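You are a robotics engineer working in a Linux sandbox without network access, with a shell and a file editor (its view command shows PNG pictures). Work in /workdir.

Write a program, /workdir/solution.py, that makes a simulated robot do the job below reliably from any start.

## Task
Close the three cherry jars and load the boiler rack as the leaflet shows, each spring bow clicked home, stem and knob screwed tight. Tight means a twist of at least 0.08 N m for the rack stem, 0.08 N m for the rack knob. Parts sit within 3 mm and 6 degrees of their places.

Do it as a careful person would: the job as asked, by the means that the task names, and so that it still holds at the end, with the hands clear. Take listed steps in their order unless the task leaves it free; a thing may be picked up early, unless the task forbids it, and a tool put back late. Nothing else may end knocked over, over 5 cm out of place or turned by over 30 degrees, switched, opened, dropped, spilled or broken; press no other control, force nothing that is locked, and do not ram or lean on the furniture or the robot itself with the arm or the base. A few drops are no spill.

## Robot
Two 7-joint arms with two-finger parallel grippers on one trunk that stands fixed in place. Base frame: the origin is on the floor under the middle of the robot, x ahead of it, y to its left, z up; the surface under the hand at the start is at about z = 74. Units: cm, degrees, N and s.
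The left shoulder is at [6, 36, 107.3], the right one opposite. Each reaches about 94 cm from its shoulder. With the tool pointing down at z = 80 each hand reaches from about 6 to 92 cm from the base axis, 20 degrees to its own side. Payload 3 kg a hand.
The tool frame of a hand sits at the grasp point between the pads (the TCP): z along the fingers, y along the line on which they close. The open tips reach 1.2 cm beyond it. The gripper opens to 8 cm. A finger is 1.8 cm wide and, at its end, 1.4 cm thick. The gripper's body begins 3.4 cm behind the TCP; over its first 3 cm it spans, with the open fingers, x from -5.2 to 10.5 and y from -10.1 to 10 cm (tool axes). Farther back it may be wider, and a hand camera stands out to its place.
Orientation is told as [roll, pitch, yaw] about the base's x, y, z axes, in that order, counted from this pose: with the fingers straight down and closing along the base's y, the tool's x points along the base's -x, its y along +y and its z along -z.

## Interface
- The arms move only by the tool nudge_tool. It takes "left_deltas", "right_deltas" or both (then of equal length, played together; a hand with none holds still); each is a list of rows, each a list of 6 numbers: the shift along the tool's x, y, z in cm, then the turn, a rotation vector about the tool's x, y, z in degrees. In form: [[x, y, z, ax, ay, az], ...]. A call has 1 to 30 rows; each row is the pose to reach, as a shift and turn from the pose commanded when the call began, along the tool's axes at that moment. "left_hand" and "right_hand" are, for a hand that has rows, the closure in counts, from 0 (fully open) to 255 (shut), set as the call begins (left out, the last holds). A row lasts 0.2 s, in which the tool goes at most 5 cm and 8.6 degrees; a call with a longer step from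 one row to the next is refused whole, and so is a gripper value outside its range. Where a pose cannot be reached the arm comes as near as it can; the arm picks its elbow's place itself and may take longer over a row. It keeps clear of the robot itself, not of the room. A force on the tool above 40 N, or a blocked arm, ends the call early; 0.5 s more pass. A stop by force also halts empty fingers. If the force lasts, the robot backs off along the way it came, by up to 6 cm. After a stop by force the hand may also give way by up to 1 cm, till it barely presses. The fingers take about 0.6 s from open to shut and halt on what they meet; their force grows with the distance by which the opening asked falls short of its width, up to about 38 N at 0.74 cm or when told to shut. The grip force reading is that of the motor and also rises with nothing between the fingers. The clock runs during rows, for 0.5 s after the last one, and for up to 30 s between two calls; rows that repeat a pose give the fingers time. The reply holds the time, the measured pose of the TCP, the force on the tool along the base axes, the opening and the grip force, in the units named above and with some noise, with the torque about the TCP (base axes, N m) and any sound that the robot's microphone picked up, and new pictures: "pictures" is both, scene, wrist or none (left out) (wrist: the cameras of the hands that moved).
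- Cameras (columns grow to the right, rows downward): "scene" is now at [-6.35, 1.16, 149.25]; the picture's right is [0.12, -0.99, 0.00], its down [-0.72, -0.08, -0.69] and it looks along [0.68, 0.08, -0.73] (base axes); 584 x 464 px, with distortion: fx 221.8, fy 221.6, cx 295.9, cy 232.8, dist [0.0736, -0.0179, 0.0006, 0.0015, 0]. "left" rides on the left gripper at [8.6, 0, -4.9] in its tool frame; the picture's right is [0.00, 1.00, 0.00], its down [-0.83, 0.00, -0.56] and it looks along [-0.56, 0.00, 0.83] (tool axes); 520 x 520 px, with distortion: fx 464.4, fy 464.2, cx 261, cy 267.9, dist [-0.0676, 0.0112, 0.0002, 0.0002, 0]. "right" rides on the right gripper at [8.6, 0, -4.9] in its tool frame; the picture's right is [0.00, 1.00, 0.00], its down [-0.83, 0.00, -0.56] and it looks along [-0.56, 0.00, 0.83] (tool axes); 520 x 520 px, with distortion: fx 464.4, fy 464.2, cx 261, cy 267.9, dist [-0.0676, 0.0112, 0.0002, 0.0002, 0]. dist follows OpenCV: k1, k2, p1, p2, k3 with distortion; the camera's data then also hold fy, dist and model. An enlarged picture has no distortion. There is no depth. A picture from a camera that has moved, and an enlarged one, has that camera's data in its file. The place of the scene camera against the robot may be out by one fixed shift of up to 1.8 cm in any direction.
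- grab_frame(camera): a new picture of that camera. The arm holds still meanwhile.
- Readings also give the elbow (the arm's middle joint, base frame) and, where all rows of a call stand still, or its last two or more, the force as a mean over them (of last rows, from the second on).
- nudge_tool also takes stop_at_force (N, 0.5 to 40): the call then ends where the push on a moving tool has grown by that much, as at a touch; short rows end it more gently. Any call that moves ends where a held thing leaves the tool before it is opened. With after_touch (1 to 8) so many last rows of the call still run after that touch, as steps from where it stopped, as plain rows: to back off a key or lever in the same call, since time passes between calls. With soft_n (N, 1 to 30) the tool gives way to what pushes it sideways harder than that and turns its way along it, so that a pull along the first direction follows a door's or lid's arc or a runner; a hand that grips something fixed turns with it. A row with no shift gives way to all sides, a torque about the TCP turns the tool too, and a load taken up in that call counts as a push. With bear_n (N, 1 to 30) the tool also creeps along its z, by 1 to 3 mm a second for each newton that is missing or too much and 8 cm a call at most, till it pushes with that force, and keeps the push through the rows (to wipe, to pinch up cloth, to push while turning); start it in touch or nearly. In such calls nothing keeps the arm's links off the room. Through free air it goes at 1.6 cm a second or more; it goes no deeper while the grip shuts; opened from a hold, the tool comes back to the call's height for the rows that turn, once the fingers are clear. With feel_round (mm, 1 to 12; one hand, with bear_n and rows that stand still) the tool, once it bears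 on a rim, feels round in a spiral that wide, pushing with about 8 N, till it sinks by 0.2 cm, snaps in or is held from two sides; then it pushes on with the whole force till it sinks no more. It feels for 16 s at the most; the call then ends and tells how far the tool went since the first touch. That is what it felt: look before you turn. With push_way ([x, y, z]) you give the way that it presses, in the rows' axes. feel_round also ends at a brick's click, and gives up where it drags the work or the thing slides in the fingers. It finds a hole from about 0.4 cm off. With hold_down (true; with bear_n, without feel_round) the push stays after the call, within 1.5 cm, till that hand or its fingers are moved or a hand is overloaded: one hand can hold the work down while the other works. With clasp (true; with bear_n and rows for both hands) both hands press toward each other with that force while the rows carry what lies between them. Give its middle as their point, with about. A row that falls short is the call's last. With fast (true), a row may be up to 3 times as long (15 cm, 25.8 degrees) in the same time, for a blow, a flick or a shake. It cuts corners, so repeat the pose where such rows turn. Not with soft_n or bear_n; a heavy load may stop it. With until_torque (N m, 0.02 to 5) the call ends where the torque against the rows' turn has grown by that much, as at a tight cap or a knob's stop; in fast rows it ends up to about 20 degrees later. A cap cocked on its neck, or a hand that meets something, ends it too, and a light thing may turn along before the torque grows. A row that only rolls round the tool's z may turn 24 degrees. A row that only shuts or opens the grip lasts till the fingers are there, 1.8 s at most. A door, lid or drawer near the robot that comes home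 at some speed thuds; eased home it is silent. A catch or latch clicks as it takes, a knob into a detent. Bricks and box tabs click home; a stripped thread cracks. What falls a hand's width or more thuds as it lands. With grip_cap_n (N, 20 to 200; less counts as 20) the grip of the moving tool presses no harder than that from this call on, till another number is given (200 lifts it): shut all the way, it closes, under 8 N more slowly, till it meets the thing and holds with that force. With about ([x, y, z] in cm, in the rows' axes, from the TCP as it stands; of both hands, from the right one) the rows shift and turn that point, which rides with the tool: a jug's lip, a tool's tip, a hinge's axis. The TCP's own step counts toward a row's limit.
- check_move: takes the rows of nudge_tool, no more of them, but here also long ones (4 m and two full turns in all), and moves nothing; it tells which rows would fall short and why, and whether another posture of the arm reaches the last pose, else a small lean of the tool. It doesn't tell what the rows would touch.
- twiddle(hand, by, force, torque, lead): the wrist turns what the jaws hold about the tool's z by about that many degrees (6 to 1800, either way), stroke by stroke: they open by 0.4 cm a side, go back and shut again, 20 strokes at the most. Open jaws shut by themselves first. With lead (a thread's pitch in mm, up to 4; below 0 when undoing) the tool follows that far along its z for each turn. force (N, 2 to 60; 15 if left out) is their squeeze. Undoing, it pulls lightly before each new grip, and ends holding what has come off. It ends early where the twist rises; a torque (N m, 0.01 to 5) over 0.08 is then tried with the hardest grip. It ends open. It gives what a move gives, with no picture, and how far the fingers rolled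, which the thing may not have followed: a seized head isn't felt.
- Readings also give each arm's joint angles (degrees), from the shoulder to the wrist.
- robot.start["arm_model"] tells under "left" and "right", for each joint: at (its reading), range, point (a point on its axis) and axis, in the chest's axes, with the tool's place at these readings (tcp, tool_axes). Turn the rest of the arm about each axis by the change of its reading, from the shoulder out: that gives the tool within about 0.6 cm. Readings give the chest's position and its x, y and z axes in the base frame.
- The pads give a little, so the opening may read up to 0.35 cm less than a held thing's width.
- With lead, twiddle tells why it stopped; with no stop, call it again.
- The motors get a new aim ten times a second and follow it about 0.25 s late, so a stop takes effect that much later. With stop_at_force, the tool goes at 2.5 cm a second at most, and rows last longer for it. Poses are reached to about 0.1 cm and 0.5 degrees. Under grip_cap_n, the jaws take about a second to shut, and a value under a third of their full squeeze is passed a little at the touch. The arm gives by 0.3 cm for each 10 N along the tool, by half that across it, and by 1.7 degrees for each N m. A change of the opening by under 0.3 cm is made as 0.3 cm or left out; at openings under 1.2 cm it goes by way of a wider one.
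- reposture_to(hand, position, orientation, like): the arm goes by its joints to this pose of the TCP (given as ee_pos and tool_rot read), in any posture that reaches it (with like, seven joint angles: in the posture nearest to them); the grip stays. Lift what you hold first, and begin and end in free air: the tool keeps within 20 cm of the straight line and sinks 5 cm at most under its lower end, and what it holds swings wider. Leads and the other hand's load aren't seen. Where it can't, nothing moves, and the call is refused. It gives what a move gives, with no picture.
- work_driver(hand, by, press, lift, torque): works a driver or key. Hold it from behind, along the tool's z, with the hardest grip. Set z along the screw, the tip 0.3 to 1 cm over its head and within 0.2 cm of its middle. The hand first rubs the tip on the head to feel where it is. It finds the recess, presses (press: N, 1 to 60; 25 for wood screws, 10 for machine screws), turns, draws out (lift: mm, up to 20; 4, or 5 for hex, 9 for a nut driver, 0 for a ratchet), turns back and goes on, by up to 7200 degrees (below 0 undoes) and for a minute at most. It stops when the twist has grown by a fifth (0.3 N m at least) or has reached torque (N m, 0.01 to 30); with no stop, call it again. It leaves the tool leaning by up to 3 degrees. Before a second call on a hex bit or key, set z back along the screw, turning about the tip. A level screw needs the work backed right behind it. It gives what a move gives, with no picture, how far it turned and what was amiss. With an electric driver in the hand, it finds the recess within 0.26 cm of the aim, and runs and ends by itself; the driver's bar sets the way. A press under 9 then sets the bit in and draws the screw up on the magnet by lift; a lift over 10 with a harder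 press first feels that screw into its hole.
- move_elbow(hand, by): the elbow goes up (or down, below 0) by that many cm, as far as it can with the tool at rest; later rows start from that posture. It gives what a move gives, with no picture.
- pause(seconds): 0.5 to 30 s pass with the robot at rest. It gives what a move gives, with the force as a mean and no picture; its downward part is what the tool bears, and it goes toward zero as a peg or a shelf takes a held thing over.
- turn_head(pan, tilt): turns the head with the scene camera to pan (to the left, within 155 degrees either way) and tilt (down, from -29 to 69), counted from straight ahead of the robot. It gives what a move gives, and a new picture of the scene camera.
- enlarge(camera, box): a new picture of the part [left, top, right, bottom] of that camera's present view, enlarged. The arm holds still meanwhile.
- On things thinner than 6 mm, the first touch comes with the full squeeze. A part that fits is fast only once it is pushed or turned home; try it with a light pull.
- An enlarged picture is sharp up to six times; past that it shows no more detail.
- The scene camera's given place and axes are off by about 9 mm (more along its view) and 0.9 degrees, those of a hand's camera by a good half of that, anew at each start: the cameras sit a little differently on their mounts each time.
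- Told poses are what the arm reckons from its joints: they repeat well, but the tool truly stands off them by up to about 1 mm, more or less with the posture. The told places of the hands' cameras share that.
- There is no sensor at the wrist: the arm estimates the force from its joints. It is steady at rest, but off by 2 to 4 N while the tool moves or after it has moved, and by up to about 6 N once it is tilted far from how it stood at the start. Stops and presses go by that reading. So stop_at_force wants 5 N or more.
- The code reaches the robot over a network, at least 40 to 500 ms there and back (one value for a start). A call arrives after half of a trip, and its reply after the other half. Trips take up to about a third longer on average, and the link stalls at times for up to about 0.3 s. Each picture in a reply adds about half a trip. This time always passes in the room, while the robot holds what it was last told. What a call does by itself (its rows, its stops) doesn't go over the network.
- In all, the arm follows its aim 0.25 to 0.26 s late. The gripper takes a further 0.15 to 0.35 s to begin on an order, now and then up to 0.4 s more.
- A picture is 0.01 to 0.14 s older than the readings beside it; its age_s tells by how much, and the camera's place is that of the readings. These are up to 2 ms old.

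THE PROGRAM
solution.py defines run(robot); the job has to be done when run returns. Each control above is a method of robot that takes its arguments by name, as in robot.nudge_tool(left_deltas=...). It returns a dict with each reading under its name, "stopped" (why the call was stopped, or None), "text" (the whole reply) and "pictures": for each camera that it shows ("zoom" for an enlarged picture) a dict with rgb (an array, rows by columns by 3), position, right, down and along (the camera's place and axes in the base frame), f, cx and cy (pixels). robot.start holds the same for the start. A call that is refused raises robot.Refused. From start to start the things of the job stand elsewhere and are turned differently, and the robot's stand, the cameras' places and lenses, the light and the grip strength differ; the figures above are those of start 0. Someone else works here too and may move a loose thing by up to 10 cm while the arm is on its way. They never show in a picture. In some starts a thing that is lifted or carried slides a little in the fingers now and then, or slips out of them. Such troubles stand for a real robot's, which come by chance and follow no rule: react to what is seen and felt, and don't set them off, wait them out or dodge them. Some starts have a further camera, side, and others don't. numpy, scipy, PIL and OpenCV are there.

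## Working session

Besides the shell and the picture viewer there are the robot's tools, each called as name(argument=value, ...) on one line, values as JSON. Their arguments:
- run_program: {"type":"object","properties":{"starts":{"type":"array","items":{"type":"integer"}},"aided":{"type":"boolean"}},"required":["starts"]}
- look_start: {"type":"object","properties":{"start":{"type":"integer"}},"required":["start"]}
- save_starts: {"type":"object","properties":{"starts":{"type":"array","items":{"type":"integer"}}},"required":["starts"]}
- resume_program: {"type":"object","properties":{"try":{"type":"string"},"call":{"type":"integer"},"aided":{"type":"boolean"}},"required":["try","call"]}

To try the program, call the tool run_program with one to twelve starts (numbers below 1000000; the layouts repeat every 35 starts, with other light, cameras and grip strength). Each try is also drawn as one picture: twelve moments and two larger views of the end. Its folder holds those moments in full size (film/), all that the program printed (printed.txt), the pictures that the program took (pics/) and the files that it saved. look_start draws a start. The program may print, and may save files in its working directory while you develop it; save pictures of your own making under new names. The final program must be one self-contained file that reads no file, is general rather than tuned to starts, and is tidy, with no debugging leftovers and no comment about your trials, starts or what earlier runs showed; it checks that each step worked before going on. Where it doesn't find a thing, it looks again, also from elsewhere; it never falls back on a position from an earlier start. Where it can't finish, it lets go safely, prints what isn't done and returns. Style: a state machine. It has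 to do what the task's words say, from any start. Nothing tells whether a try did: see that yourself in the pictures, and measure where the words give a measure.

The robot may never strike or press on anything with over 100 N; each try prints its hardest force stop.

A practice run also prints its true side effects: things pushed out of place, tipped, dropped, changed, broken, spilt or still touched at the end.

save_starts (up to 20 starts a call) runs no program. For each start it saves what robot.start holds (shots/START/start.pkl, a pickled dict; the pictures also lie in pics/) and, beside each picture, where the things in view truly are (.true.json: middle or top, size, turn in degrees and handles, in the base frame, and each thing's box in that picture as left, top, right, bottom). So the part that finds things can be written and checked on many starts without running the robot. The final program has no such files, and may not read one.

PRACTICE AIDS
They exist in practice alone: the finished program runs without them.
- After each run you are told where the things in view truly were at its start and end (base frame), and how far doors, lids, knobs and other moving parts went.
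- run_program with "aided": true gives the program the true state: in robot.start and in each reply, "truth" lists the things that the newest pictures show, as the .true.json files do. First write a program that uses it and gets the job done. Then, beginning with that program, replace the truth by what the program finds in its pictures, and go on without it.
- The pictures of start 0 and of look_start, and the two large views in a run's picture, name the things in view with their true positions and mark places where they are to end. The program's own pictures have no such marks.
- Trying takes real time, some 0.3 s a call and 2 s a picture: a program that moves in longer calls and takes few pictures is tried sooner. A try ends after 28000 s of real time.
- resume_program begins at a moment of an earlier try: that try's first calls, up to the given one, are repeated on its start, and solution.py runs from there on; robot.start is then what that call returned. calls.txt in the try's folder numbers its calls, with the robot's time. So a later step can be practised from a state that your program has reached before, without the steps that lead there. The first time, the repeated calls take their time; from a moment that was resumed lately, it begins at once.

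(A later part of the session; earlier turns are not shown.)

```bash
cd /workdir; cat dev/src/p2* dev/src/p3*
```

```text
# ------------------------------------------------------------------------------------------------
# Seeing
# ------------------------------------------------------------------------------------------------

WOOD = np.log(np.float32([156, 122, 80]))
# Colours as log(red / green), log(green / blue) and log(green), each against the table's wood:
# the middle, then the tolerance.
TINTS = {
    "wood": ((0, 0, 0), (0.08, 0.12, 0.4)),
    "grey": ((-0.26, -0.44, -0.1), (0.12, 0.2, 0.7)),
    "red": ((0.9, -0.45, -1.0), (0.55, 0.35, 1.3)),
    "orange": ((0.6, 0.08, -0.2), (0.3, 0.25, 0.7)),
    "green": ((-0.17, 0.12, 0.0), (0.09, 0.18, 0.6)),
    "blue": ((-0.7, -1.0, -0.2), (0.35, 0.45, 1.0)),
    "dark": ((-0.05, -0.1, -0.8), (0.2, 0.3, 0.5)),
    "dull": ((-0.15, -0.28, -0.3), (0.12, 0.2, 0.6)),
    "pale": ((0.02, -0.04, 0.4), (0.1, 0.15, 0.25)),
    "white": ((-0.2, -0.3, 0.6), (0.12, 0.22, 0.45)),
}
Sight = namedtuple("Sight", "view points ways spots share")
Fit = namedtuple("Fit", "pose support colour share")  # share: how much of it is in view


def blur(image, sigma):
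    return cv2.GaussianBlur(image, (0, 0), sigma)


def colours(logs):
    return logs @ np.float32([[1, 0, 0], [-1, 1, 1], [0, -1, 0]])


def camera_pose(picture):
    pose = move(*picture["position"])
    axes = np.column_stack([picture["right"], picture["down"], picture["along"]])
    pose[:3, :3] = Rotation.from_matrix(axes).as_matrix()
    return pose


class View:
    """A picture without distortion, as logarithms of its brightness against the table's wood.

    The camera's x is the picture's right, its y down and its z along the view.
    """

    def __init__(self, logs, camera, focal, centre):
        self.logs, self.camera, self.focal, self.centre = logs, camera, focal, np.array(centre)
        self.size = np.array(logs.shape[1::-1])
        self.maps, self.screens = {}, []

    @classmethod
    def of(cls, picture, error=np.eye(4)):
        logs = np.log(picture["rgb"].astype(np.float32) + 10) - WOOD
        few = blur(logs, 1.5)[::4, ::4]
        wood = few[(np.abs(colours(few)) < (0.17, 0.22, 0.7)).all(2)]
        if len(wood) > 200:
            logs -= np.median(wood, axis=0)
        return cls(logs, camera_pose(picture) @ error, picture["f"], (picture["cx"], picture["cy"]))

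    @classmethod
    def from_above(cls, views, low, high, scale=7.0):
        """Views from one place, joined as a camera there that looks straight down would see them."""
        eye = origin(views[0].camera)
        size = (np.subtract(high, low) * scale).astype(int)
        joined = cls(np.zeros((*size[::-1], 3), np.float32), move(*eye, ax=180),
                     scale * (eye[2] - TABLE_Z), scale * np.array([eye[0] - low[0], high[1] - eye[1]]))
        total = np.full((*size[::-1], 1), 1e-6, np.float32)
        for view in views:
            warp = view.matrix() @ inv(joined.matrix())
            weight = view.margin(np.indices(view.size).T).astype(np.float32) ** 3
            logs, weight = (cv2.warpPerspective(image, warp, size, flags=cv2.WARP_INVERSE_MAP | 1)
                            for image in (view.logs, weight))
            joined.logs += logs * weight[..., None]
            total += weight[..., None]
        joined.logs /= total
        return joined

    def matrix(self):
        """From directions in the base frame to pixels."""
        lens = np.diag([self.focal, self.focal, 1])
        lens[:2, 2] = self.centre
        return lens @ self.camera[:3, :3].T

    def project(self, points):
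        local = (points - origin(self.camera)) @ self.camera[:3, :3]
        return self.centre + self.focal * local[..., :2] / np.maximum(local[..., 2:], 1e-3)

    def at_height(self, pixel, z):
        """The point at height z that a pixel shows."""
        ray = inv(self.matrix()) @ [*pixel, 1]
        return origin(self.camera) + ray * (z - self.camera[2, 3]) / ray[2]

    def scale(self, point):
        """Pixels to the cm at a point."""
        return self.focal / norm(point - origin(self.camera))

    def margin(self, pixels):
        return np.minimum(pixels, self.size - 1 - pixels).min(-1)

    def sample(self, image, pixels):
        return cv2.remap(image, pixels.clip(-9, 9999).astype(np.float32), None, cv2.INTER_LINEAR)

    def edges(self):
        """Edge strength with its direction (as a double angle), in units of the picture's grain."""
        if "edges" not in self.maps:
            logs = blur(self.logs, 1.0)
            across, down = (cv2.Sobel(logs, -1, *order) / 8 for order in ((1, 0), (0, 1)))
            field = np.dstack([dot(across, across) - dot(down, down), 2 * dot(across, down)])
            self.maps["edges"] = field / (6 * np.median(norm(field, axis=2)) + 2e-4)
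        return self.maps["edges"]

    def soft_edges(self, sigma):
        """The same with all clear edges counted alike, and spread over `sigma` pixels."""
        if sigma not in self.maps:
            field = self.edges() / (1 + norm(self.edges(), axis=2, keepdims=True))
            self.maps[sigma] = blur(field, sigma) * np.float32(np.hypot(1, sigma / 2))
        return self.maps[sigma]

    def tint(self, name, sigma):
        """How well each pixel matches a colour, from 0 to 1, spread over `sigma` pixels."""
        if "colours" not in self.maps:
            colour = colours(blur(self.logs, 1.0))
            wood = (np.abs(colour) < (0.08, 0.12, 0.6)).all(2).astype(np.float32)
            light, share = (cv2.blur(image, (161, 161)) for image in (wood * colour[..., 2], wood))
            colour[..., 2] -= light / (share + 0.03)
            self.maps["colours"] = colour
        if (name, sigma) not in self.maps:
            middle, tolerance = np.float32(TINTS[name])
            off = (self.maps["colours"] - middle) / tolerance
            self.maps[name, sigma] = blur(1 / (1 + dot(off, off) ** 3), sigma)
        return self.maps[name, sigma]


def sight(view, shape, pose, screens=()):
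    """What a view should show of a shape at a pose, behind other (shape, pose) pairs."""
    eye = origin(view.camera)

    def shown(points):
        seen = view.margin(view.project(points)) > 4
        for other, at in (*screens, *view.screens):
            seen[seen] = ~other.hides(place(inv(at), points[seen]), place(inv(at), eye)[0])
        return seen

    scale = view.scale(place(pose, (shape.low + shape.high) / 2)[0])
    points, ways = shape.edges(place(inv(pose), eye)[0], min(7 / scale, shape.radius / 6))
    points, ways = place(pose, points), rotate(pose, ways)
    spots = {tint: place(pose, at)[shown(place(pose, at))] for tint, at in shape.spots.items()}
    seen = shown(points)
    return Sight(view, points[seen], ways[seen], spots, seen.mean())


def trace(seen, shifts, every=1):
    """The pixels of a sight's edges, and their normals, once they have moved by each shift."""
    points, ways = seen.points[::every], seen.ways[::every]
    pixels = seen.view.project(place(shifts, points))
    ways = unit(seen.view.project(place(shifts, points + 0.01 * ways)) - pixels)
    return pixels, ways[..., ::-1] * [-1, 1]


def response(field, normals):
    x, y = normals[..., 0], normals[..., 1]
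    return field[..., 0] * (x * x - y * y) + field[..., 1] * 2 * x * y


def colour_match(view, spots, shifts, sigma=1):
    """How well the view shows the colours of the spots, once they have moved by each shift."""
    match = np.ones(len(shifts))
    for tint, points in spots.items():
        if len(points):
            match *= view.sample(view.tint(tint, sigma), view.project(place(shifts, points))).mean(1)
    return match


def slopes(seen, shift_of, values):
    """Edge pixels and normals at some values, and how fast each value moves them across."""
    trials = values + 0.01 * np.eye(len(values) + 1, len(values), -1)
    pixels, normals = trace(seen, shift_of(trials, seen.view))
    return pixels[0], normals[0], dot(pixels[1:] - pixels[0], normals[0]).T / 0.01


def search(seen, shift_of, spans):
    """The values, within their spans, that best lay a sight on its picture, and their score."""
    slope = slopes(seen, shift_of, 0 * spans)[2] * spans
    _, rates, axes = np.linalg.svd(slope / len(slope) ** 0.5, full_matrices=False)
    extents = np.abs(axes).sum(1) * rates  # in pixels, along axes that move the edges independently
    axes = axes / (rates[:, None] + 1e-6)
    sigma = next(s for s in (1.5, 3, 6, 12, 24, 48, 96)
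                 if s == 96 or np.prod(2 * np.round(extents / s) + 1) < 12000)
    cells = grid(*[np.arange(-n, n + 1) for n in np.round(extents / sigma)]) @ axes * sigma
    cells = cells[(np.abs(cells) <= 1 + sigma / 2 * (extents > sigma / 2) @ np.abs(axes)).all(1)]
    while True:
        cells = np.unique(np.vstack([cells, 0 * spans]).clip(-1, 1).round(4), axis=0)
        shifts = shift_of(cells * spans, seen.view)
        pixels, normals = trace(seen, shifts, 1 + len(seen.points) * len(cells) // 500000)
        scores = response(seen.view.sample(seen.view.soft_edges(sigma), pixels), normals).mean(1)
        if spans[:3].max() >= 1:
            scores += 0.3 * colour_match(seen.view, seen.spots, shifts, sigma / 1.5)
        scores -= 0.02 * dot(cells, cells)
        if sigma == 0.75:
            return cells[scores.argmax()] * spans, scores.max()
        sigma /= 2
        near = grid(*[[-1, 0, 1] if extent > sigma else [0] for extent in extents]) @ axes * sigma
        best = cells[np.argsort(-scores)[:max(6, 1000 // len(near))]]
        cells = (best[:, None] + near).reshape(-1, len(spans))


def nearest_edges(view, pixels, normals, reach):
    """How far along each normal the nearest clear edge lies, and how clear it is."""
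    offsets = np.arange(-2 * reach, 2 * reach + 0.1, 0.5)
    samples = view.sample(view.edges(), pixels[:, None] + offsets[:, None] * normals[:, None])
    profile = np.sqrt(response(samples, normals[:, None]).clip(0))
    before, middle, after = profile[:, :-2], profile[:, 1:-1], profile[:, 2:]
    clear = (middle > before) * (middle >= after) * middle ** 2 / (1 + middle ** 2)
    pick = np.arange(len(pixels)), (clear / (1 + (offsets[1:-1] / reach) ** 2)).argmax(1)
    curve = np.minimum(before[pick] - 2 * middle[pick] + after[pick], -1e-6)
    return offsets[1:-1][pick[1]] + ((before - after)[pick] / curve).clip(-1, 1) / 4, clear[pick]


def adjust(sights, shift_of, spans, values):
    """Refine values by robust least squares; also returns the share of edges that are there."""
    for reach in (3, 3, 2, 2, 1.5, 1.5, 1.5):
        rows, gaps, clear = [], [], []
        for seen in sights:
            pixels, normals, slope = slopes(seen, shift_of, values)
            gap, strength = nearest_edges(seen.view, pixels, normals, reach)
            rows, gaps, clear = rows + [slope], gaps + [gap], clear + [strength]
        rows, gaps, clear = np.vstack(rows), np.hstack(gaps), np.hstack(clear)
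        weights = clear / (1 + (2 * gaps / reach) ** 2) * min(1, 60 / len(gaps))
        prior = 4 / (spans + 1e-4) ** 2
        values = values + np.linalg.solve(rows.T * weights @ rows + np.diag(prior),
                                          rows.T @ (weights * gaps) - prior * values)
    return values, np.mean(clear / (1 + (gaps / 1.5) ** 4))


def half_turn(shape, pose):
    """How far a shape can turn about the vertical, either way, before it looks the same again."""
    return shape.period / 2 if lean(pose) < 30 else 180


def fit(view, shape, guess, spans, screens=(), pivot=None):
    """The pose, near a guess, at which a shape matches a view.

    `spans` says how far it may be shifted along and turned about the pivot's axes, which are
    the base's, at the shape's origin, unless given.
    """
    spans = np.array(spans, float)
    pivot = move(*origin(guess)) if pivot is None else pivot
    spans[5] = min(spans[5], half_turn(shape, guess))
    sectors = int(np.ceil(spans[5] / 20)) or 1
    spans[5] /= sectors

    def shift_of(values, _=None):
        return pivot @ motion(values) @ inv(pivot)

    found = []
    for turn in (2 * np.arange(sectors) + 1 - sectors) * spans[5]:
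        start = shift_of([0, 0, 0, 0, 0, turn]) @ guess
        seen = sight(view, shape, start, screens)
        if len(seen.points) > 15:
            values, score = search(seen, shift_of, spans)
            found.append((score, values + [0, 0, 0, 0, 0, turn]))
    if not found:
        return Fit(guess, 0, 0, 0)
    values = max(found, key=lambda entry: entry[0])[1]
    start, values[5] = shift_of([0, 0, 0, 0, 0, values[5]]) @ guess, 0
    seen = sight(view, shape, shift_of(values) @ start, screens)
    if len(seen.points) <= 15:
        return Fit(guess, 0, 0, 0)
    back = inv(shift_of(values))
    values, support = adjust([seen], lambda trial, _: shift_of(trial) @ back, spans, values)
    colour = colour_match(view, seen.spots, shift_of(values)[None] @ back)[0]
    return Fit(shift_of(values) @ start, support, colour, seen.share)


def find(view, shape, rest, low, high, screens=(), count=6):
    """Fits of a shape that rests as given anywhere between two corners, the likeliest first."""
    cell = np.clip(np.ptp(np.vstack(list(shape.spots.values())), axis=0).max() / 9, 0.6, 1.5)
    axes = [np.arange(a, b + cell, cell) for a, b in zip(low, high)]
    places, eye = move(*grid(*axes).T), origin(view.camera)
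    sigma = round(0.5 * cell * view.scale(origin(places[len(places) // 2] @ rest)))
    turns = np.arange(-half_turn(shape, rest), half_turn(shape, rest) + 1, 15)
    spots = {tint: place(rest, points) for tint, points in shape.spots.items()}
    heat = np.array([np.hstack([colour_match(view, spots, some @ move(az=turn), max(sigma, 1))
                                for some in np.array_split(places, len(places) // 30000 + 1)])
                     for turn in turns])
    body = place(rest, shape.skin)
    for other, at in screens:  # leave out the places behind and beneath other things
        warm = heat.max(0) > 0.05
        middles = origin(places[warm]) + body.mean(0)
        taller = place(at, other.skin)
        taller = cKDTree(taller[taller[:, 2] > body[:, 2].max(), :2])
        free = taller.query(middles[:, :2])[0] > np.ptp(body, axis=0)[:2].min() / 2
        heat[:, warm] *= free & ~other.hides(place(inv(at), middles), place(inv(at), eye))
    best, fits = heat.max(0), []
    while len(fits) < count and best.max() > 0.05:
        index = best.argmax()
        best[norm(origin(places - places[index]), axis=1) < 3 * cell + 1] = 0
        guess = places[index] @ move(az=turns[heat[:, index].argmax()]) @ rest
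        turn = 180 if shape in (RACK, RING) else 20
        fits.append(fit(view, shape, guess, [1 + cell, 1 + cell, 0, 0, 0, turn], screens))
    return sorted(fits, key=lambda found: -found.support * found.colour ** 0.5)


def camera_error(views, poses):
    """How a hand's camera sits off its mount, from where the rack seems to be in several views.

    Also returns the rack's true pose, and how far (cm) the views still disagree.
    """
    marks = circles((9, 1.2), (3, 3))

    def rack(values):
        return move(*origin(poses[-1])[:2] + values[6:8], TABLE_Z, az=heading(poses[-1]) + values[8])

    def misfit(values):
        return np.hstack([
            (view.project(place(view.camera @ inv(view.camera @ motion(values[:6])) @ rack(values), marks))
             - view.project(place(pose, marks))).ravel() / view.scale(origin(pose))
            for view, pose in zip(views, poses)])

    values = least_squares(lambda values: np.append(misfit(values), 0.1 * values[:6]), np.zeros(9)).x
    return motion(values[:6]), rack(values), np.sqrt(np.mean(misfit(values) ** 2))


# ------------------------------------------------------------------------------------------------
# Arms
# ------------------------------------------------------------------------------------------------

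FLANGE, WRIST_OFFSET, UPPER_ARM, FOREARM, FOREARM_KINK = 21.07, 8.8, 32.7, 39.3, 12.1
NEAREST, FARTHEST = 26.0, 71.3  # from the shoulder to the wrist
ROLL_SPAN = 152.0               # of the last joint, either way from its middle
Posture = namedtuple("Posture", "span roll bend wrist forearm elbow")


class Arm:
    """One arm: where it is, what it can reach, and its moves."""

    def __init__(self, robot, name):
        self.robot, self.name = robot, name
        self.side = 1 if name == "left" else -1
        model = robot.start["arm_model"][name]
        self.shoulder = np.add(robot.start["chest position"], model["point"][0])
        self.mid_roll = self.side * np.mean(model["range"][6])
        self.park = move(*self.shoulder) @ move(az=58 * self.side) @ move(42, 0, 7) @ DOWN
        self.read(robot.start)
        self.aim = self.pose
        picture = robot.start["pictures"][name]
        self.mount = inv(self.pose) @ camera_pose(picture)
        self.frame = [0, 0, *picture["rgb"].shape[1::-1]]
        self.camera_error = np.eye(4)

    def read(self, reply):
        self.reply = reply
        self.pose = move(*reply[self.name + "_ee_pos"])
        turn = Rotation.from_euler("xyz", reply[self.name + "_tool_rot"], degrees=True)
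        self.pose[:3, :3] = turn.as_matrix() @ DOWN[:3, :3]
        self.width = reply[self.name + "_width"]
        self.roll = self.side * reply[self.name + "_joint angles"][6]

    def look(self):
        picture = self.robot.enlarge(camera=self.name, box=self.frame)["pictures"]["zoom"]
        self.pose = camera_pose(picture) @ inv(self.mount)
        view = View.of(picture, self.camera_error)
        view.screens = self.fingers()
        return view

    def fingers(self):
        return [(FINGER, self.pose @ move(az=turn) @ move(y=self.width / 2)) for turn in (0, 180)]

    def parked(self):
        return norm(origin(self.pose - self.park)) < 3

    # What the arm can reach

    def posture(self, tools):
        """The arm's posture, elbow up, at these tool poses."""
        along = tools[..., :3, 2]
        flange = origin(tools) - FLANGE * along
        reach = flange - self.shoulder
        depth = dot(reach, along)
        span = np.hypot(depth, norm(reach - depth[..., None] * along, axis=-1) - WRIST_OFFSET)
        cosine = (FOREARM ** 2 + span ** 2 - UPPER_ARM ** 2) / (2 * FOREARM * span)
        dip, forearm = np.arccos(np.clip(cosine, -1, 1))[..., None], reach
        for _ in range(4):
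            outward = unit(forearm - dot(forearm, along)[..., None] * along)
            wrist = flange - WRIST_OFFSET * outward
            line = unit(wrist - self.shoulder)
            from_elbow, forearm = (np.cos(angle) * line - np.sin(angle) * unit(UP - line[..., 2:] * line)
                                   for angle in (dip, dip + np.radians(FOREARM_KINK)))
        roll = np.degrees(np.arctan2(-dot(outward, tools[..., :3, 1]),
                                     -dot(outward, tools[..., :3, 0])))
        bend = np.degrees(np.arccos(dot(forearm, along)))
        return Posture(span, wrap(roll - self.mid_roll), bend, wrist, forearm,
                       wrist - FOREARM * from_elbow)

    def strain(self, tools):
        """How near the arm is to a limit at these poses: 0 is at ease, inf is out of reach."""
        posture = self.posture(tools)
        slack = np.stack([(FARTHEST - posture.span) / 3, (posture.span - NEAREST) / 6,
                          (ROLL_SPAN - np.abs(posture.roll)) / 20, (posture.bend - 20) / 18])
        costs = (np.clip(1 - slack, 0, 1) ** 2).sum(0) + (posture.span - 50).clip(0) / 40
        return np.where(slack.min(0) < 0, np.inf, costs)

    # Paths

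    def polar(self, tool, roll):
        """A pose as radius, bearing and height about the shoulder, lean (2) and twist."""
        x, y, z = origin(tool) - self.shoulder
        bearing = np.degrees(np.arctan2(y, x))
        local = move(az=-bearing) @ tool
        swing = unit(np.cross(-UP, local[:3, 2])) * np.degrees(np.arccos(-local[2, 2].clip(-1, 1)))
        twist = heading(move(0, 0, 0, *-swing) @ local @ DOWN)
        return np.array([np.hypot(x, y), bearing, z, *swing[:2], roll + wrap(twist - roll)])

    def from_polar(self, values):
        radius, bearing, z, lean_x, lean_y, twist = values.T
        return (move(*self.shoulder, az=bearing) @ move(radius, 0, z, lean_x, lean_y)
                @ move(az=twist) @ DOWN)

    def route(self, goal, height):
        """Three runs of poses: up to a height, round the shoulder, and down to the goal."""
        first = self.polar(self.aim, self.roll)
        last = self.polar(goal, self.mid_roll + self.posture(goal).roll)
        corners = np.array([first, first, last, last])
        corners[1:3, 2] = np.maximum(corners[1:3, 2], height - self.shoulder[2])
        counts = norm(np.diff(corners, axis=0) * [1, 1.2, 1, .5, .5, .5], axis=1).astype(int) + 1
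        values = np.vstack([np.linspace(a, b, count + 1)[1:]
                            for a, b, count in zip(corners, corners[1:], counts)])
        for _ in range(3):
            span = self.posture(self.from_polar(values[:-1])).span
            values[:-1, 0] -= span - np.clip(span, NEAREST - 1, FARTHEST + 0.2)
        return np.split(self.from_polar(values), np.cumsum(counts)[:2])

    def line(self, goal):
        """Poses along the straight line to the goal."""
        whole = steps_of(inv(self.aim) @ goal)
        count = int(norm(whole * [5, 5, 5, 1, 1, 1])) + 1
        return self.aim @ motion(np.linspace(0, 1, count + 1)[1:, None] * whole)

    # Moves

    def send(self, poses, **options):
        """One call through these poses. Returns whether it ended at a touch that was asked for."""
        rows = steps_of(inv(self.aim) @ poses).tolist()
        self.read(self.robot.nudge_tool(**{self.name + "_deltas": rows}, **options))
        stopped = self.reply["stopped"] or ""
        short = any("out of reach" in key for key in self.reply)
        if stopped or short or "bear_n" in options:
            self.aim = self.pose
        else:
            # Rows count from the commanded pose, which the readings give only roughly.
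            slack = np.repeat([0.08, 0.3], 3)
            off = 0.7 * steps_of(inv(self.pose) @ poses[-1])
            self.aim = self.pose @ motion(off.clip(-slack, slack))
        if short:
            raise Snag(f"the {self.name} arm fell short")
        if stopped and "as was asked" not in stopped:
            raise Snag(stopped)
        return bool(stopped)

    def follow(self, path, pace=4.3, **options):
        """Go along a path at up to `pace` cm a row, starting and ending gently."""
        steps = steps_of(inv(np.concatenate([[self.aim], path[:-1]])) @ path)
        costs = np.maximum(norm(steps[:, :3], axis=1) / pace, norm(steps[:, 3:], axis=1) / 6.8)
        total, picks, spent = costs.sum(), [], 0.0
        for index, (done, cost) in enumerate(zip(np.cumsum(costs), costs)):
            allowed = min(1.0, 0.45 + 0.5 * min(done, total - done))
            if spent and spent + cost > allowed:
                picks.append(index - 1)
                spent = 0.0
            spent += cost
        rows = path[picks + [-1, -1]]
        while len(rows):
            turned = norm(steps_of(inv(self.aim) @ rows[:30])[:, 3:], axis=1)
            count = int(np.argmax(np.append(turned, np.inf) > 110))
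            if self.send(rows[:count], **options):
                return True
            rows = rows[count:]
        return False

    def slide(self, goal, **options):
        return self.follow(self.line(goal), **options)

    def grip(self, opening):
        """Set the jaws, and return the opening that they came to."""
        counts = int(np.clip(round(255 * (1 - opening / 8)), 0, 255))
        self.send(np.array([self.aim] * 3), **{self.name + "_hand": counts})
        return self.width

    def raise_elbow(self):
        """Bring the arm back to the posture that `posture` reckons with."""
        sag = self.posture(self.pose).elbow[2] - self.reply[self.name + "_elbow"][2]
        if sag > 3:
            self.read(self.robot.move_elbow(hand=self.name, by=float(sag)))
            self.aim = self.pose

    def twiddle(self, **options):
        self.read(self.robot.twiddle(hand=self.name, **options))
        self.aim = self.pose
        return self.reply["stopped"] or ""
```

```bash
cd /workdir; cat dev/src/p4* dev/src/p5*
```

```text
# ------------------------------------------------------------------------------------------------
# What stands where, and the room that it leaves for the hands
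# ------------------------------------------------------------------------------------------------

Sought = namedtuple("Sought", "count support colour rests")
ON_TABLE = move(z=TABLE_Z)
# What to look for and in which order, how clear a find has to be, and how each thing rests.
SOUGHT = {
    LEAFLET: Sought(1, 0.25, 0.4, [ON_TABLE]),
    BOWL: Sought(1, 0.45, 0.5, [ON_TABLE]),
    RACK: Sought(1, 0.42, 0.7, [ON_TABLE]),
    THERMOMETER: Sought(1, 0.45, 0.15, [ON_TABLE @ PEGS[1]]),
    KNOB: Sought(1, 0.62, 0.4, [ON_TABLE @ PEGS[1]]),
    HOLDER: Sought(1, 0.3, 0, []),
    STEM: Sought(1, 0.35, 0, []),
    JAR: Sought(3, 0.42, 0.2, [ON_TABLE]),
    RING: Sought(3, 0.5, 0.55, [ON_TABLE @ RING_STANDS[1]]),
    TRAY: Sought(1, 0.3, 0, []),
    LID: Sought(3, 0.45, 0.45, [ON_TABLE @ LID_STANDS[1]]),
    STAND: Sought(1, 0.5, 0.45, [ON_TABLE]),
    BOW: Sought(3, 0.48, 0.3, [ON_TABLE @ move(z=0.6, ax=90)]),
}
NEAR = [0.15, 0.15, 0.1, 1.5, 1.5, 1.5]


class Thing:
    """A shape at a pose that is known to within `doubt`; it moves along with its carrier."""

    def __init__(self, shape, pose, doubt):
        self.shape, self.doubt, self.home, self.done = shape, doubt, pose, False
        self.carrier, self.local = None, pose

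    @property
    def pose(self):
        return self.carrier.pose @ self.local if self.carrier else self.local

    @pose.setter
    def pose(self, pose):
        self.local = inv(self.carrier.pose) @ pose if self.carrier else pose

    def attach(self, carrier):
        pose, self.carrier = self.pose, carrier
        self.pose = pose

    def middle(self):
        return place(self.pose, (self.shape.low + self.shape.high) / 2)[0]

    def points(self):
        return place(self.pose, self.shape.skin)


def box_gaps(points, low, high):
    return norm(np.maximum(np.maximum(low - points, points - high), 0), axis=-1)


def crowding(gaps):
    """The cost of coming this close to something."""
    return np.where(gaps < 0.15, np.inf, (1.2 / np.maximum(gaps, 0.15) - 0.48).clip(0))


class World:
    def __init__(self):
        self.things = []

    def all(self, shape):
        return [thing for thing in self.things if thing.shape is shape]

    def missing(self, shape):
        return SOUGHT[shape].count - len(self.all(shape))

    def screens(self, behind=None):
        return [(thing.shape, thing.pose) for thing in self.things if thing is not behind]

    def held_by(self, arm):
        return next((thing for thing in self.things if thing.carrier is arm), None)

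    # Finding things

    def hints(self, shape):
        """Where a shape may be, going by the things that belong with it."""
        loose = {kind: [thing.pose for thing in self.all(kind) if not thing.carrier]
                 for kind in SOUGHT}
        if shape is HOLDER:
            ways = [(knob, origin(other - knob)) for knob in loose[KNOB]
                    for other in loose[THERMOMETER] if apart(knob, other) < 9]
            return [move(*origin(knob), az=np.degrees(np.arctan2(way[1], way[0]))) @ inv(PEGS[1])
                    for knob, way in ways]
        if shape is TRAY and len(loose[RING]) == 3:
            return [min(loose[RING], key=lambda ring: apart(ring, np.mean(loose[RING], axis=0)))
                    @ inv(RING_STANDS[1])]
        fixture, places = {STEM: (HOLDER, PEGS[:1]), KNOB: (HOLDER, PEGS[1:2]),
                           THERMOMETER: (HOLDER, PEGS[2:]), RING: (TRAY, RING_STANDS),
                           LID: (TRAY, LID_STANDS), BOW: (STAND, SADDLES)}.get(shape, (RACK, []))
        return [pose @ local for pose in loose[fixture] for local in places]

    def overlaps(self, shape, pose):
        """Whether a shape would take up the room of a thing that is known already."""
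        others = [thing.points() for thing in self.things if thing.shape not in (TRAY, HOLDER)]
        if not others or shape in (TRAY, HOLDER):
            return False
        gaps = cKDTree(np.vstack(others)).query(place(pose, shape.skin), distance_upper_bound=1)[0]
        return np.mean(gaps < 0.6) > 0.2

    def discover(self, view, low, high, doubt):
        """Add the missing things that a view shows between two corners."""
        for shape, sought in SOUGHT.items():
            if not self.missing(shape):
                continue
            fits = [fit(view, shape, hint, [1.2, 1.2, 0, 0, 0, 12], self.screens())._replace(colour=1)
                    for hint in self.hints(shape)]
            for rest in sought.rests:
                fits += find(view, shape, rest, low, high, self.screens(), self.missing(shape) + 3)
            for found in sorted(fits, key=lambda found: -found.support * found.colour ** 0.5):
                if (self.missing(shape) and found.support > sought.support and found.share > 0.4
                        and found.colour >= sought.colour and not self.overlaps(shape, found.pose)):
                    self.things.append(Thing(shape, found.pose, doubt))

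    def measure(self, view, thing, spans, pivot=None, share=0.3):
        """Move a thing to where a view shows it, and say whether it does.

        A thing that is known well stays about where it is, unless it clearly fits better elsewhere.
        """
        screens = self.screens(thing)
        found = fit(view, thing.shape, thing.pose, spans, screens, pivot)
        if thing.doubt < 0.2:
            near = fit(view, thing.shape, thing.pose, np.minimum(spans, NEAR), screens, pivot)
            found = near if near.support > 0.85 * found.support else found
        if found.support < 0.75 * SOUGHT[thing.shape].support or found.share < share:
            return False
        thing.pose = found.pose
        return True

    def refresh(self, view):
        """Measure the things in doubt that are well in view."""
        for thing in self.things:
            if thing.doubt > 0.2 and sight(view, thing.shape, thing.pose).share > 0.5:
                if self.measure(view, thing, [thing.doubt + 0.5] * 2 + [0, 0, 0, 8]):
                    thing.doubt, thing.home = 0.1, thing.pose

    # Keeping clear of them

    def gaps(self, arm, tools, opening, part=None, at=None):
        """How near the arm comes to anything at each tool pose.

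        The hand works on `part`, at the pose `at`; what lies right below that is not in the way.
        """
        others = [thing for thing in self.things if thing is not part and thing.carrier is not arm]
        points = np.vstack([thing.points() for thing in others] + [[0, 0, -99]])
        doubts = np.hstack([np.full(len(thing.shape.skin), thing.doubt) for thing in others] + [0])
        if part:
            beside = norm(points[:, :2] - origin(at)[:2], axis=1) > min(part.shape.radius, 2.9) + 0.15
            beside |= points[:, 2] > place(at, part.shape.skin)[:, 2].max()
            points, doubts = points[beside], doubts[beside]
        load = None if part else self.held_by(arm)
        fingers = FINGER_BOXES + [0, opening / 2, 0]
        corners = np.vstack([grid(*box.T) for box in HAND_BOXES])
        posture, gaps = arm.posture(tools), []
        for tool, wrist, forearm in zip(tools, posture.wrist, posture.forearm):
            lowest = place(tool, corners)[:, 2].min()
            floor = min(lowest, tool[2, 3] - 2, *(place(tool @ load.local, load.shape.skin)[:, 2]
                                                  if load else ()))
            near = (points[:, 2] + doubts > floor - 3) & (apart_from(points, tool) < 30)
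            local = place(inv(tool), points[near])
            mirrored = np.column_stack([local[:, 0], np.abs(local[:, 1]), local[:, 2]])
            each = [box_gaps(mirrored, *box) for box in (*fingers, *HAND_BOXES)]
            each.append(np.hypot((norm(local[:, :2], axis=1) - WRIST_RADIUS).clip(0),
                                 (local[:, 2] - WRIST_START).clip(0)))
            each += [norm(points[near] - wrist + back * forearm, axis=1) - 8 for back in (0, 12)]
            if load:
                each.append(box_gaps(place(inv(load.local), local), load.shape.low, load.shape.high))
            gaps.append(min((np.min(each, axis=0) - doubts[near]).min(initial=9), lowest - TABLE_Z))
        return np.array(gaps)

    def effort(self, arm, tools, opening, part=None, at=None):
        """The cost of holding the tool at each pose: inf where it is out of reach or of room."""
        flat = tools.reshape(-1, 4, 4)
        costs = np.maximum(arm.strain(flat), arm.strain(move(z=5) @ flat))
        costs[(lean(flat) > 50) | (flat[:, 2, 2] > 0)] = np.inf
        fine = np.isfinite(costs)
        costs[fine] += crowding(self.gaps(arm, flat[fine], opening, part, at))
        return costs.reshape(tools.shape[:-2])

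    def hidden(self, points, eyes, behind=None):
        """The share of the points that is hidden from each eye."""
        starts, ends = np.tile(points, (len(eyes), 1)), np.repeat(eyes, len(points), axis=0)
        hidden = np.zeros(len(starts), bool)
        for shape, pose in self.screens(behind):
            hidden |= shape.hides(place(inv(pose), starts), place(inv(pose), ends))
        return hidden.reshape(len(eyes), -1).mean(1)


def apart_from(points, pose):
    return norm(points[:, :2] - origin(pose)[:2], axis=1)


# ------------------------------------------------------------------------------------------------
# How each part is held, and where it goes
# ------------------------------------------------------------------------------------------------

class Grip:
    """A family of grasps: tool poses in a part's frame, by spin and by tilt about the jaws' line.

    `at` is the point between the pads, its z toward the hand; the tips go `depth` past it.
    A tilt below 0 leans the hand toward its camera.
    """

    def __init__(self, at, depth, spins, tilts, widths, opening, release):
        self.widths, self.opening, self.release = widths, opening, release
        tilts = np.array(tilts, float)
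        past = (depth - 0.9 * np.abs(np.sin(np.radians(tilts)))) / np.cos(np.radians(tilts))
        self.poses = (at @ move(az=np.array(spins)[:, None]) @ DOWN @ move(ay=tilts)
                      @ move(z=past - 1.2))
        self.costs = np.abs(tilts) / 15 + 0.5 * (tilts != 0)


ANY_SPIN = np.arange(0, 360, 15)
ROD_TILTS = [0, -30, 30, -45, 45]  # a rod slips into the pads' groove from lesser tilts
GRIPS = {
    JAR: Grip(move(z=5.7), 1.2, ANY_SPIN, [0, -12, 12, -24, 24], (5.0, 5.9), 7.8, 7.0),
    RING: Grip(move(3.95, 0, 0.12), 0.7, [0, 180], [0, -10, 10, -20, 20], (0.7, 1.3), 3.0, 2.2),
    LID: Grip(move(z=0.7), 0.5, ANY_SPIN, [0, -10, 10, -20, 20], (5.4, 5.9), 7.4, 7.0),
    BOW: Grip(move(z=0.1), 0.9, [90, -90], [0, -8, -16, -24], (6.4, 7.0), 8.0, 7.8),
    STEM: Grip(move(z=11.7), 1.2, ANY_SPIN, ROD_TILTS, (1.2, 1.7), 4.0, 3.0),
    KNOB: Grip(move(z=3.0), 1.2, ANY_SPIN, [0, -15, 15], (3.5, 4.1), 6.0, 5.5),
    THERMOMETER: Grip(move(z=15.0), 1.2, ANY_SPIN, ROD_TILTS, (1.0, 1.6), 4.0, 3.0),
}
# A bow that lies on its side is taken across its feet and given to the other hand. Where that
# can't be done, it is first laid down elsewhere, held across its feet or by its flat.
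ACROSS_FEET = move(z=-2.2, ax=-90)
TO_HAND_OVER = Grip(ACROSS_FEET, 0.38, [-90], [0, -12], (6.4, 7.0), 8.0, 8.0)
TO_LAY_DOWN = [Grip(ACROSS_FEET, 0.38, [-90, 90], [0, -15, 15, 30, 45], (6.4, 7.0), 8.0, 8.0),
               Grip(move(ax=-90), 0.38, [0, 180], [0, -15, 15, 30, 45], (-1, 1.2), 2.6, 2.0)]

# In the leaflet's order: what each part goes on and where, how far above that place it first
# meets it, the push (N) that puts it home, and the depth that is then left to screw.
Step = namedtuple("Step", "base places entry push thread", defaults=[0])
STEPS = {
    JAR: Step(RACK, COLLARS, 1.6, 8),
    RING: Step(JAR, [move(z=7.4)], 0.8, 0),
    LID: Step(JAR, [move(z=7.65)], 0.6, 7),
    BOW: Step(JAR, [move(z=8.93, az=90)], 3.0, 26),
    STEM: Step(RACK, [move(z=1.8)], 1.4, 6, 0.5),
    KNOB: Step(STEM, [move(z=13)], 1.2, 6, 0.8),
    THERMOMETER: Step(RACK, [SOCKET], 3.5, 7),
}
SET_DOWN = Step(None, [], 0, 6)
DETOUR_COST = 7
Plan = namedtuple("Plan", "cost part arm grip grasp seat then", defaults=[None])


class Seat:
    """A place for a part: on a base, or (with no base) a spare spot on the table."""

    def __init__(self, base, local):
        self.base, self.local = base, local

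    @property
    def pose(self):
        return self.base.pose @ self.local if self.base else self.local


class Planner:
    def __init__(self, world, arms):
        self.world, self.arms, self.table = world, arms, None

    def other(self, arm):
        return self.arms[1 - self.arms.index(arm)]

    def open_seats(self, shape):
        step, done = STEPS[shape], [part for part in self.world.all(shape) if part.done]
        seats = [Seat(base, local) for base in self.world.all(step.base) for local in step.places]
        return [seat for seat in seats if all(apart(seat.pose, part.pose) > 2 for part in done)]

    def viewpoint(self, arms, target, distance, tilt=15, roll=None):
        """The arm and the tool pose from which best to look at a point."""
        turns, best = grid(ANY_SPIN, [-20, -10, 0, 15, 30]), (np.inf, None, None)
        for arm in arms:
            tools = move(az=turns[:, 0]) @ DOWN @ move(ay=turns[:, 1])
            tools = move(*(target - place(tools @ arm.mount, [0, 0, distance])[:, 0]).T) @ tools
            wanted = arm.roll - arm.mid_roll if roll is None else roll
            costs = (np.abs(turns[:, 1] - tilt) / 15 + arm.parked() + arm.strain(tools)
                     + np.abs(arm.posture(tools).roll - wanted) / (150 if roll is None else 25))
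            for index in np.argsort(costs):
                if costs[index] >= best[0]:
                    break
                tool = tools[index:index + 1]
                cost = (costs[index] + crowding(self.world.gaps(arm, tool, 8) - 1.5)[0]
                        + 3 * self.world.hidden(target + [[0, 0, 3]], origin(tool @ arm.mount))[0])
                best = min(best, (cost, arm, tool[0]), key=lambda entry: entry[0])
        return best[1:]

    def path(self, arm, goal):
        """The lowest way to a goal that keeps clear of everything."""
        for height in np.append(np.arange(min(arm.aim[2, 3], goal[2, 3]), 112, 3), 112):
            up, across, down = arm.route(goal, height)
            if self.world.gaps(arm, across[::-2], arm.width).min() > 2:
                break
        return np.concatenate([up, across, down])

    def put_costs(self, arm, part, grip, tools, seat):
        costs = self.world.effort(arm, tools, grip.release, part, seat.pose)
        if seat.base and part.shape in (JAR, STEM, THERMOMETER):
            fine = np.isfinite(costs)
            mouth = place(seat.pose, circles((0.6, STEPS[part.shape].entry + 0.6)))
            costs[fine] += 4 * self.world.hidden(mouth, origin(tools[fine] @ arm.mount), part)
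        return costs

    def best_puts(self, arm, part, grip, seats):
        """For each grasp, the least cost of putting the part on one of the seats, and that seat."""
        costs = np.array([self.put_costs(arm, part, grip, seat.pose @ grip.poses, seat)
                          for seat in seats])
        if part.shape.period < 360 and grip is GRIPS[part.shape]:
            costs[:] = costs.min(1, keepdims=True)
        return costs.min(0), np.array(seats)[costs.argmin(0)]

    def best_pick(self, arm, part, grip, put_costs):
        """The grasp with the least cost for picking and putting, as (cost, index)."""
        costs = put_costs + grip.costs + self.world.effort(arm, part.pose @ grip.poses,
                                                           grip.opening, part, part.pose)
        if part.shape is RING:
            costs[1] += 3  # held the other way round, a ring is out of the camera's sight
        index = np.unravel_index(costs.argmin(), costs.shape)
        return costs[index], index

    def direct(self, parts, seats):
        """Plans that take a part to a seat, with a hand-over for a bow that lies on its side."""
        grip = GRIPS[parts[0].shape]
        for arm in self.arms:
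            costs, best_seats = self.best_puts(arm, parts[0], grip, seats)
            for part in parts:
                if part.shape is BOW and lean(part.pose) > 45:
                    tilt, giver = (costs[0] + grip.costs).argmin(), self.other(arm)
                    taking = Plan(costs[0, tilt] + grip.costs[tilt], part, arm, grip,
                                  grip.poses[0, tilt], best_seats[0, tilt])
                    cost, index = self.best_pick(giver, part, TO_HAND_OVER, taking.cost)
                    yield Plan(cost, part, giver, TO_HAND_OVER, TO_HAND_OVER.poses[index], None, taking)
                else:
                    cost, index = self.best_pick(arm, part, grip, costs)
                    yield Plan(cost + 0.7 * arm.parked(), part, arm, grip, grip.poses[index],
                               best_seats[index])

    def spare_spots(self, part):
        """Bare places on the table before the robot, the roomiest first."""
        spots = move(*grid(np.arange(38, 62, 4), np.arange(-30, 31, 4)).T, TABLE_Z)
        bare = colour_match(self.table, {"wood": circles((1, 0), (3, 0), (6, 0))}, spots) > 0.7
        points = np.vstack([thing.points()[:, :2] for thing in self.world.things if thing is not part])
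        room = cKDTree(points).query(origin(spots)[:, :2])[0]
        merit = np.minimum(room, 13) - 0.15 * np.abs(spots[:, 1, 3]) - 20 * ~bare
        return spots[np.argsort(-merit)]

    def detours(self, parts):
        """Plans that lay a part down where it is easier to take."""
        for part in parts:
            lying = part.shape is BOW and lean(part.pose) > 45
            if part.shape not in (JAR, LID) and not lying:
                continue
            rests = move(z=0.6, az=[90, 45, 135, 0, 180]) @ move(ax=90) if lying else [np.eye(4)]
            seats = [Seat(None, spot @ rest) for spot in self.spare_spots(part)[:2] for rest in rests]
            for arm in self.arms:
                for grip in TO_LAY_DOWN if lying else [GRIPS[part.shape]]:
                    costs, best_seats = self.best_puts(arm, part, grip, seats)
                    cost, index = self.best_pick(arm, part, grip, costs + DETOUR_COST)
                    yield Plan(cost, part, arm, grip, grip.poses[index], best_seats[index])

    def plan(self, parts, seats):
        plans = list(self.direct(parts, seats))
        if min(plan.cost for plan in plans) > DETOUR_COST:
            plans += self.detours(parts)
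        return min(plans, key=lambda plan: plan.cost)

    def best_spin(self, plan):
        """The seat of a held part, spun as far as its symmetry allows to suit the arm."""
        part, seat = plan.part, plan.seat
        spins = move(az=np.arange(0, 360, part.shape.period or 7.5) if lean(seat.pose) < 45 else [0])
        costs = self.put_costs(plan.arm, part, plan.grip, seat.pose @ spins @ inv(part.local), seat)
        if np.isinf(costs.min()):
            raise Snag(f"there is no room to put the {part.shape.name} in place")
        return Seat(seat.base, seat.local @ spins[costs.argmin()])

    def meeting(self, plan):
        """The pose, in free air between the arms, at which a bow changes hands."""
        between = -unit((plan.grasp + plan.then.grasp)[:3, 2])
        level = np.eye(4)
        level[:3, :3] = [[1, 0, 0], np.cross(between, [1, 0, 0]), between]
        poses = move(*grid([40, 44, 48, 52], [-6, 0, 6], [97, 102, 107]).T,
                     az=90 - 90 * plan.arm.side) @ level
        costs = sum(self.world.effort(each.arm, poses @ each.grasp, 8) for each in (plan, plan.then))
        costs += norm(origin(poses) - [46, 0, 97], axis=1) / 15
        costs += apart(poses, self.world.all(RACK)[0].pose) < 12
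        return poses[costs.argmin()]
```

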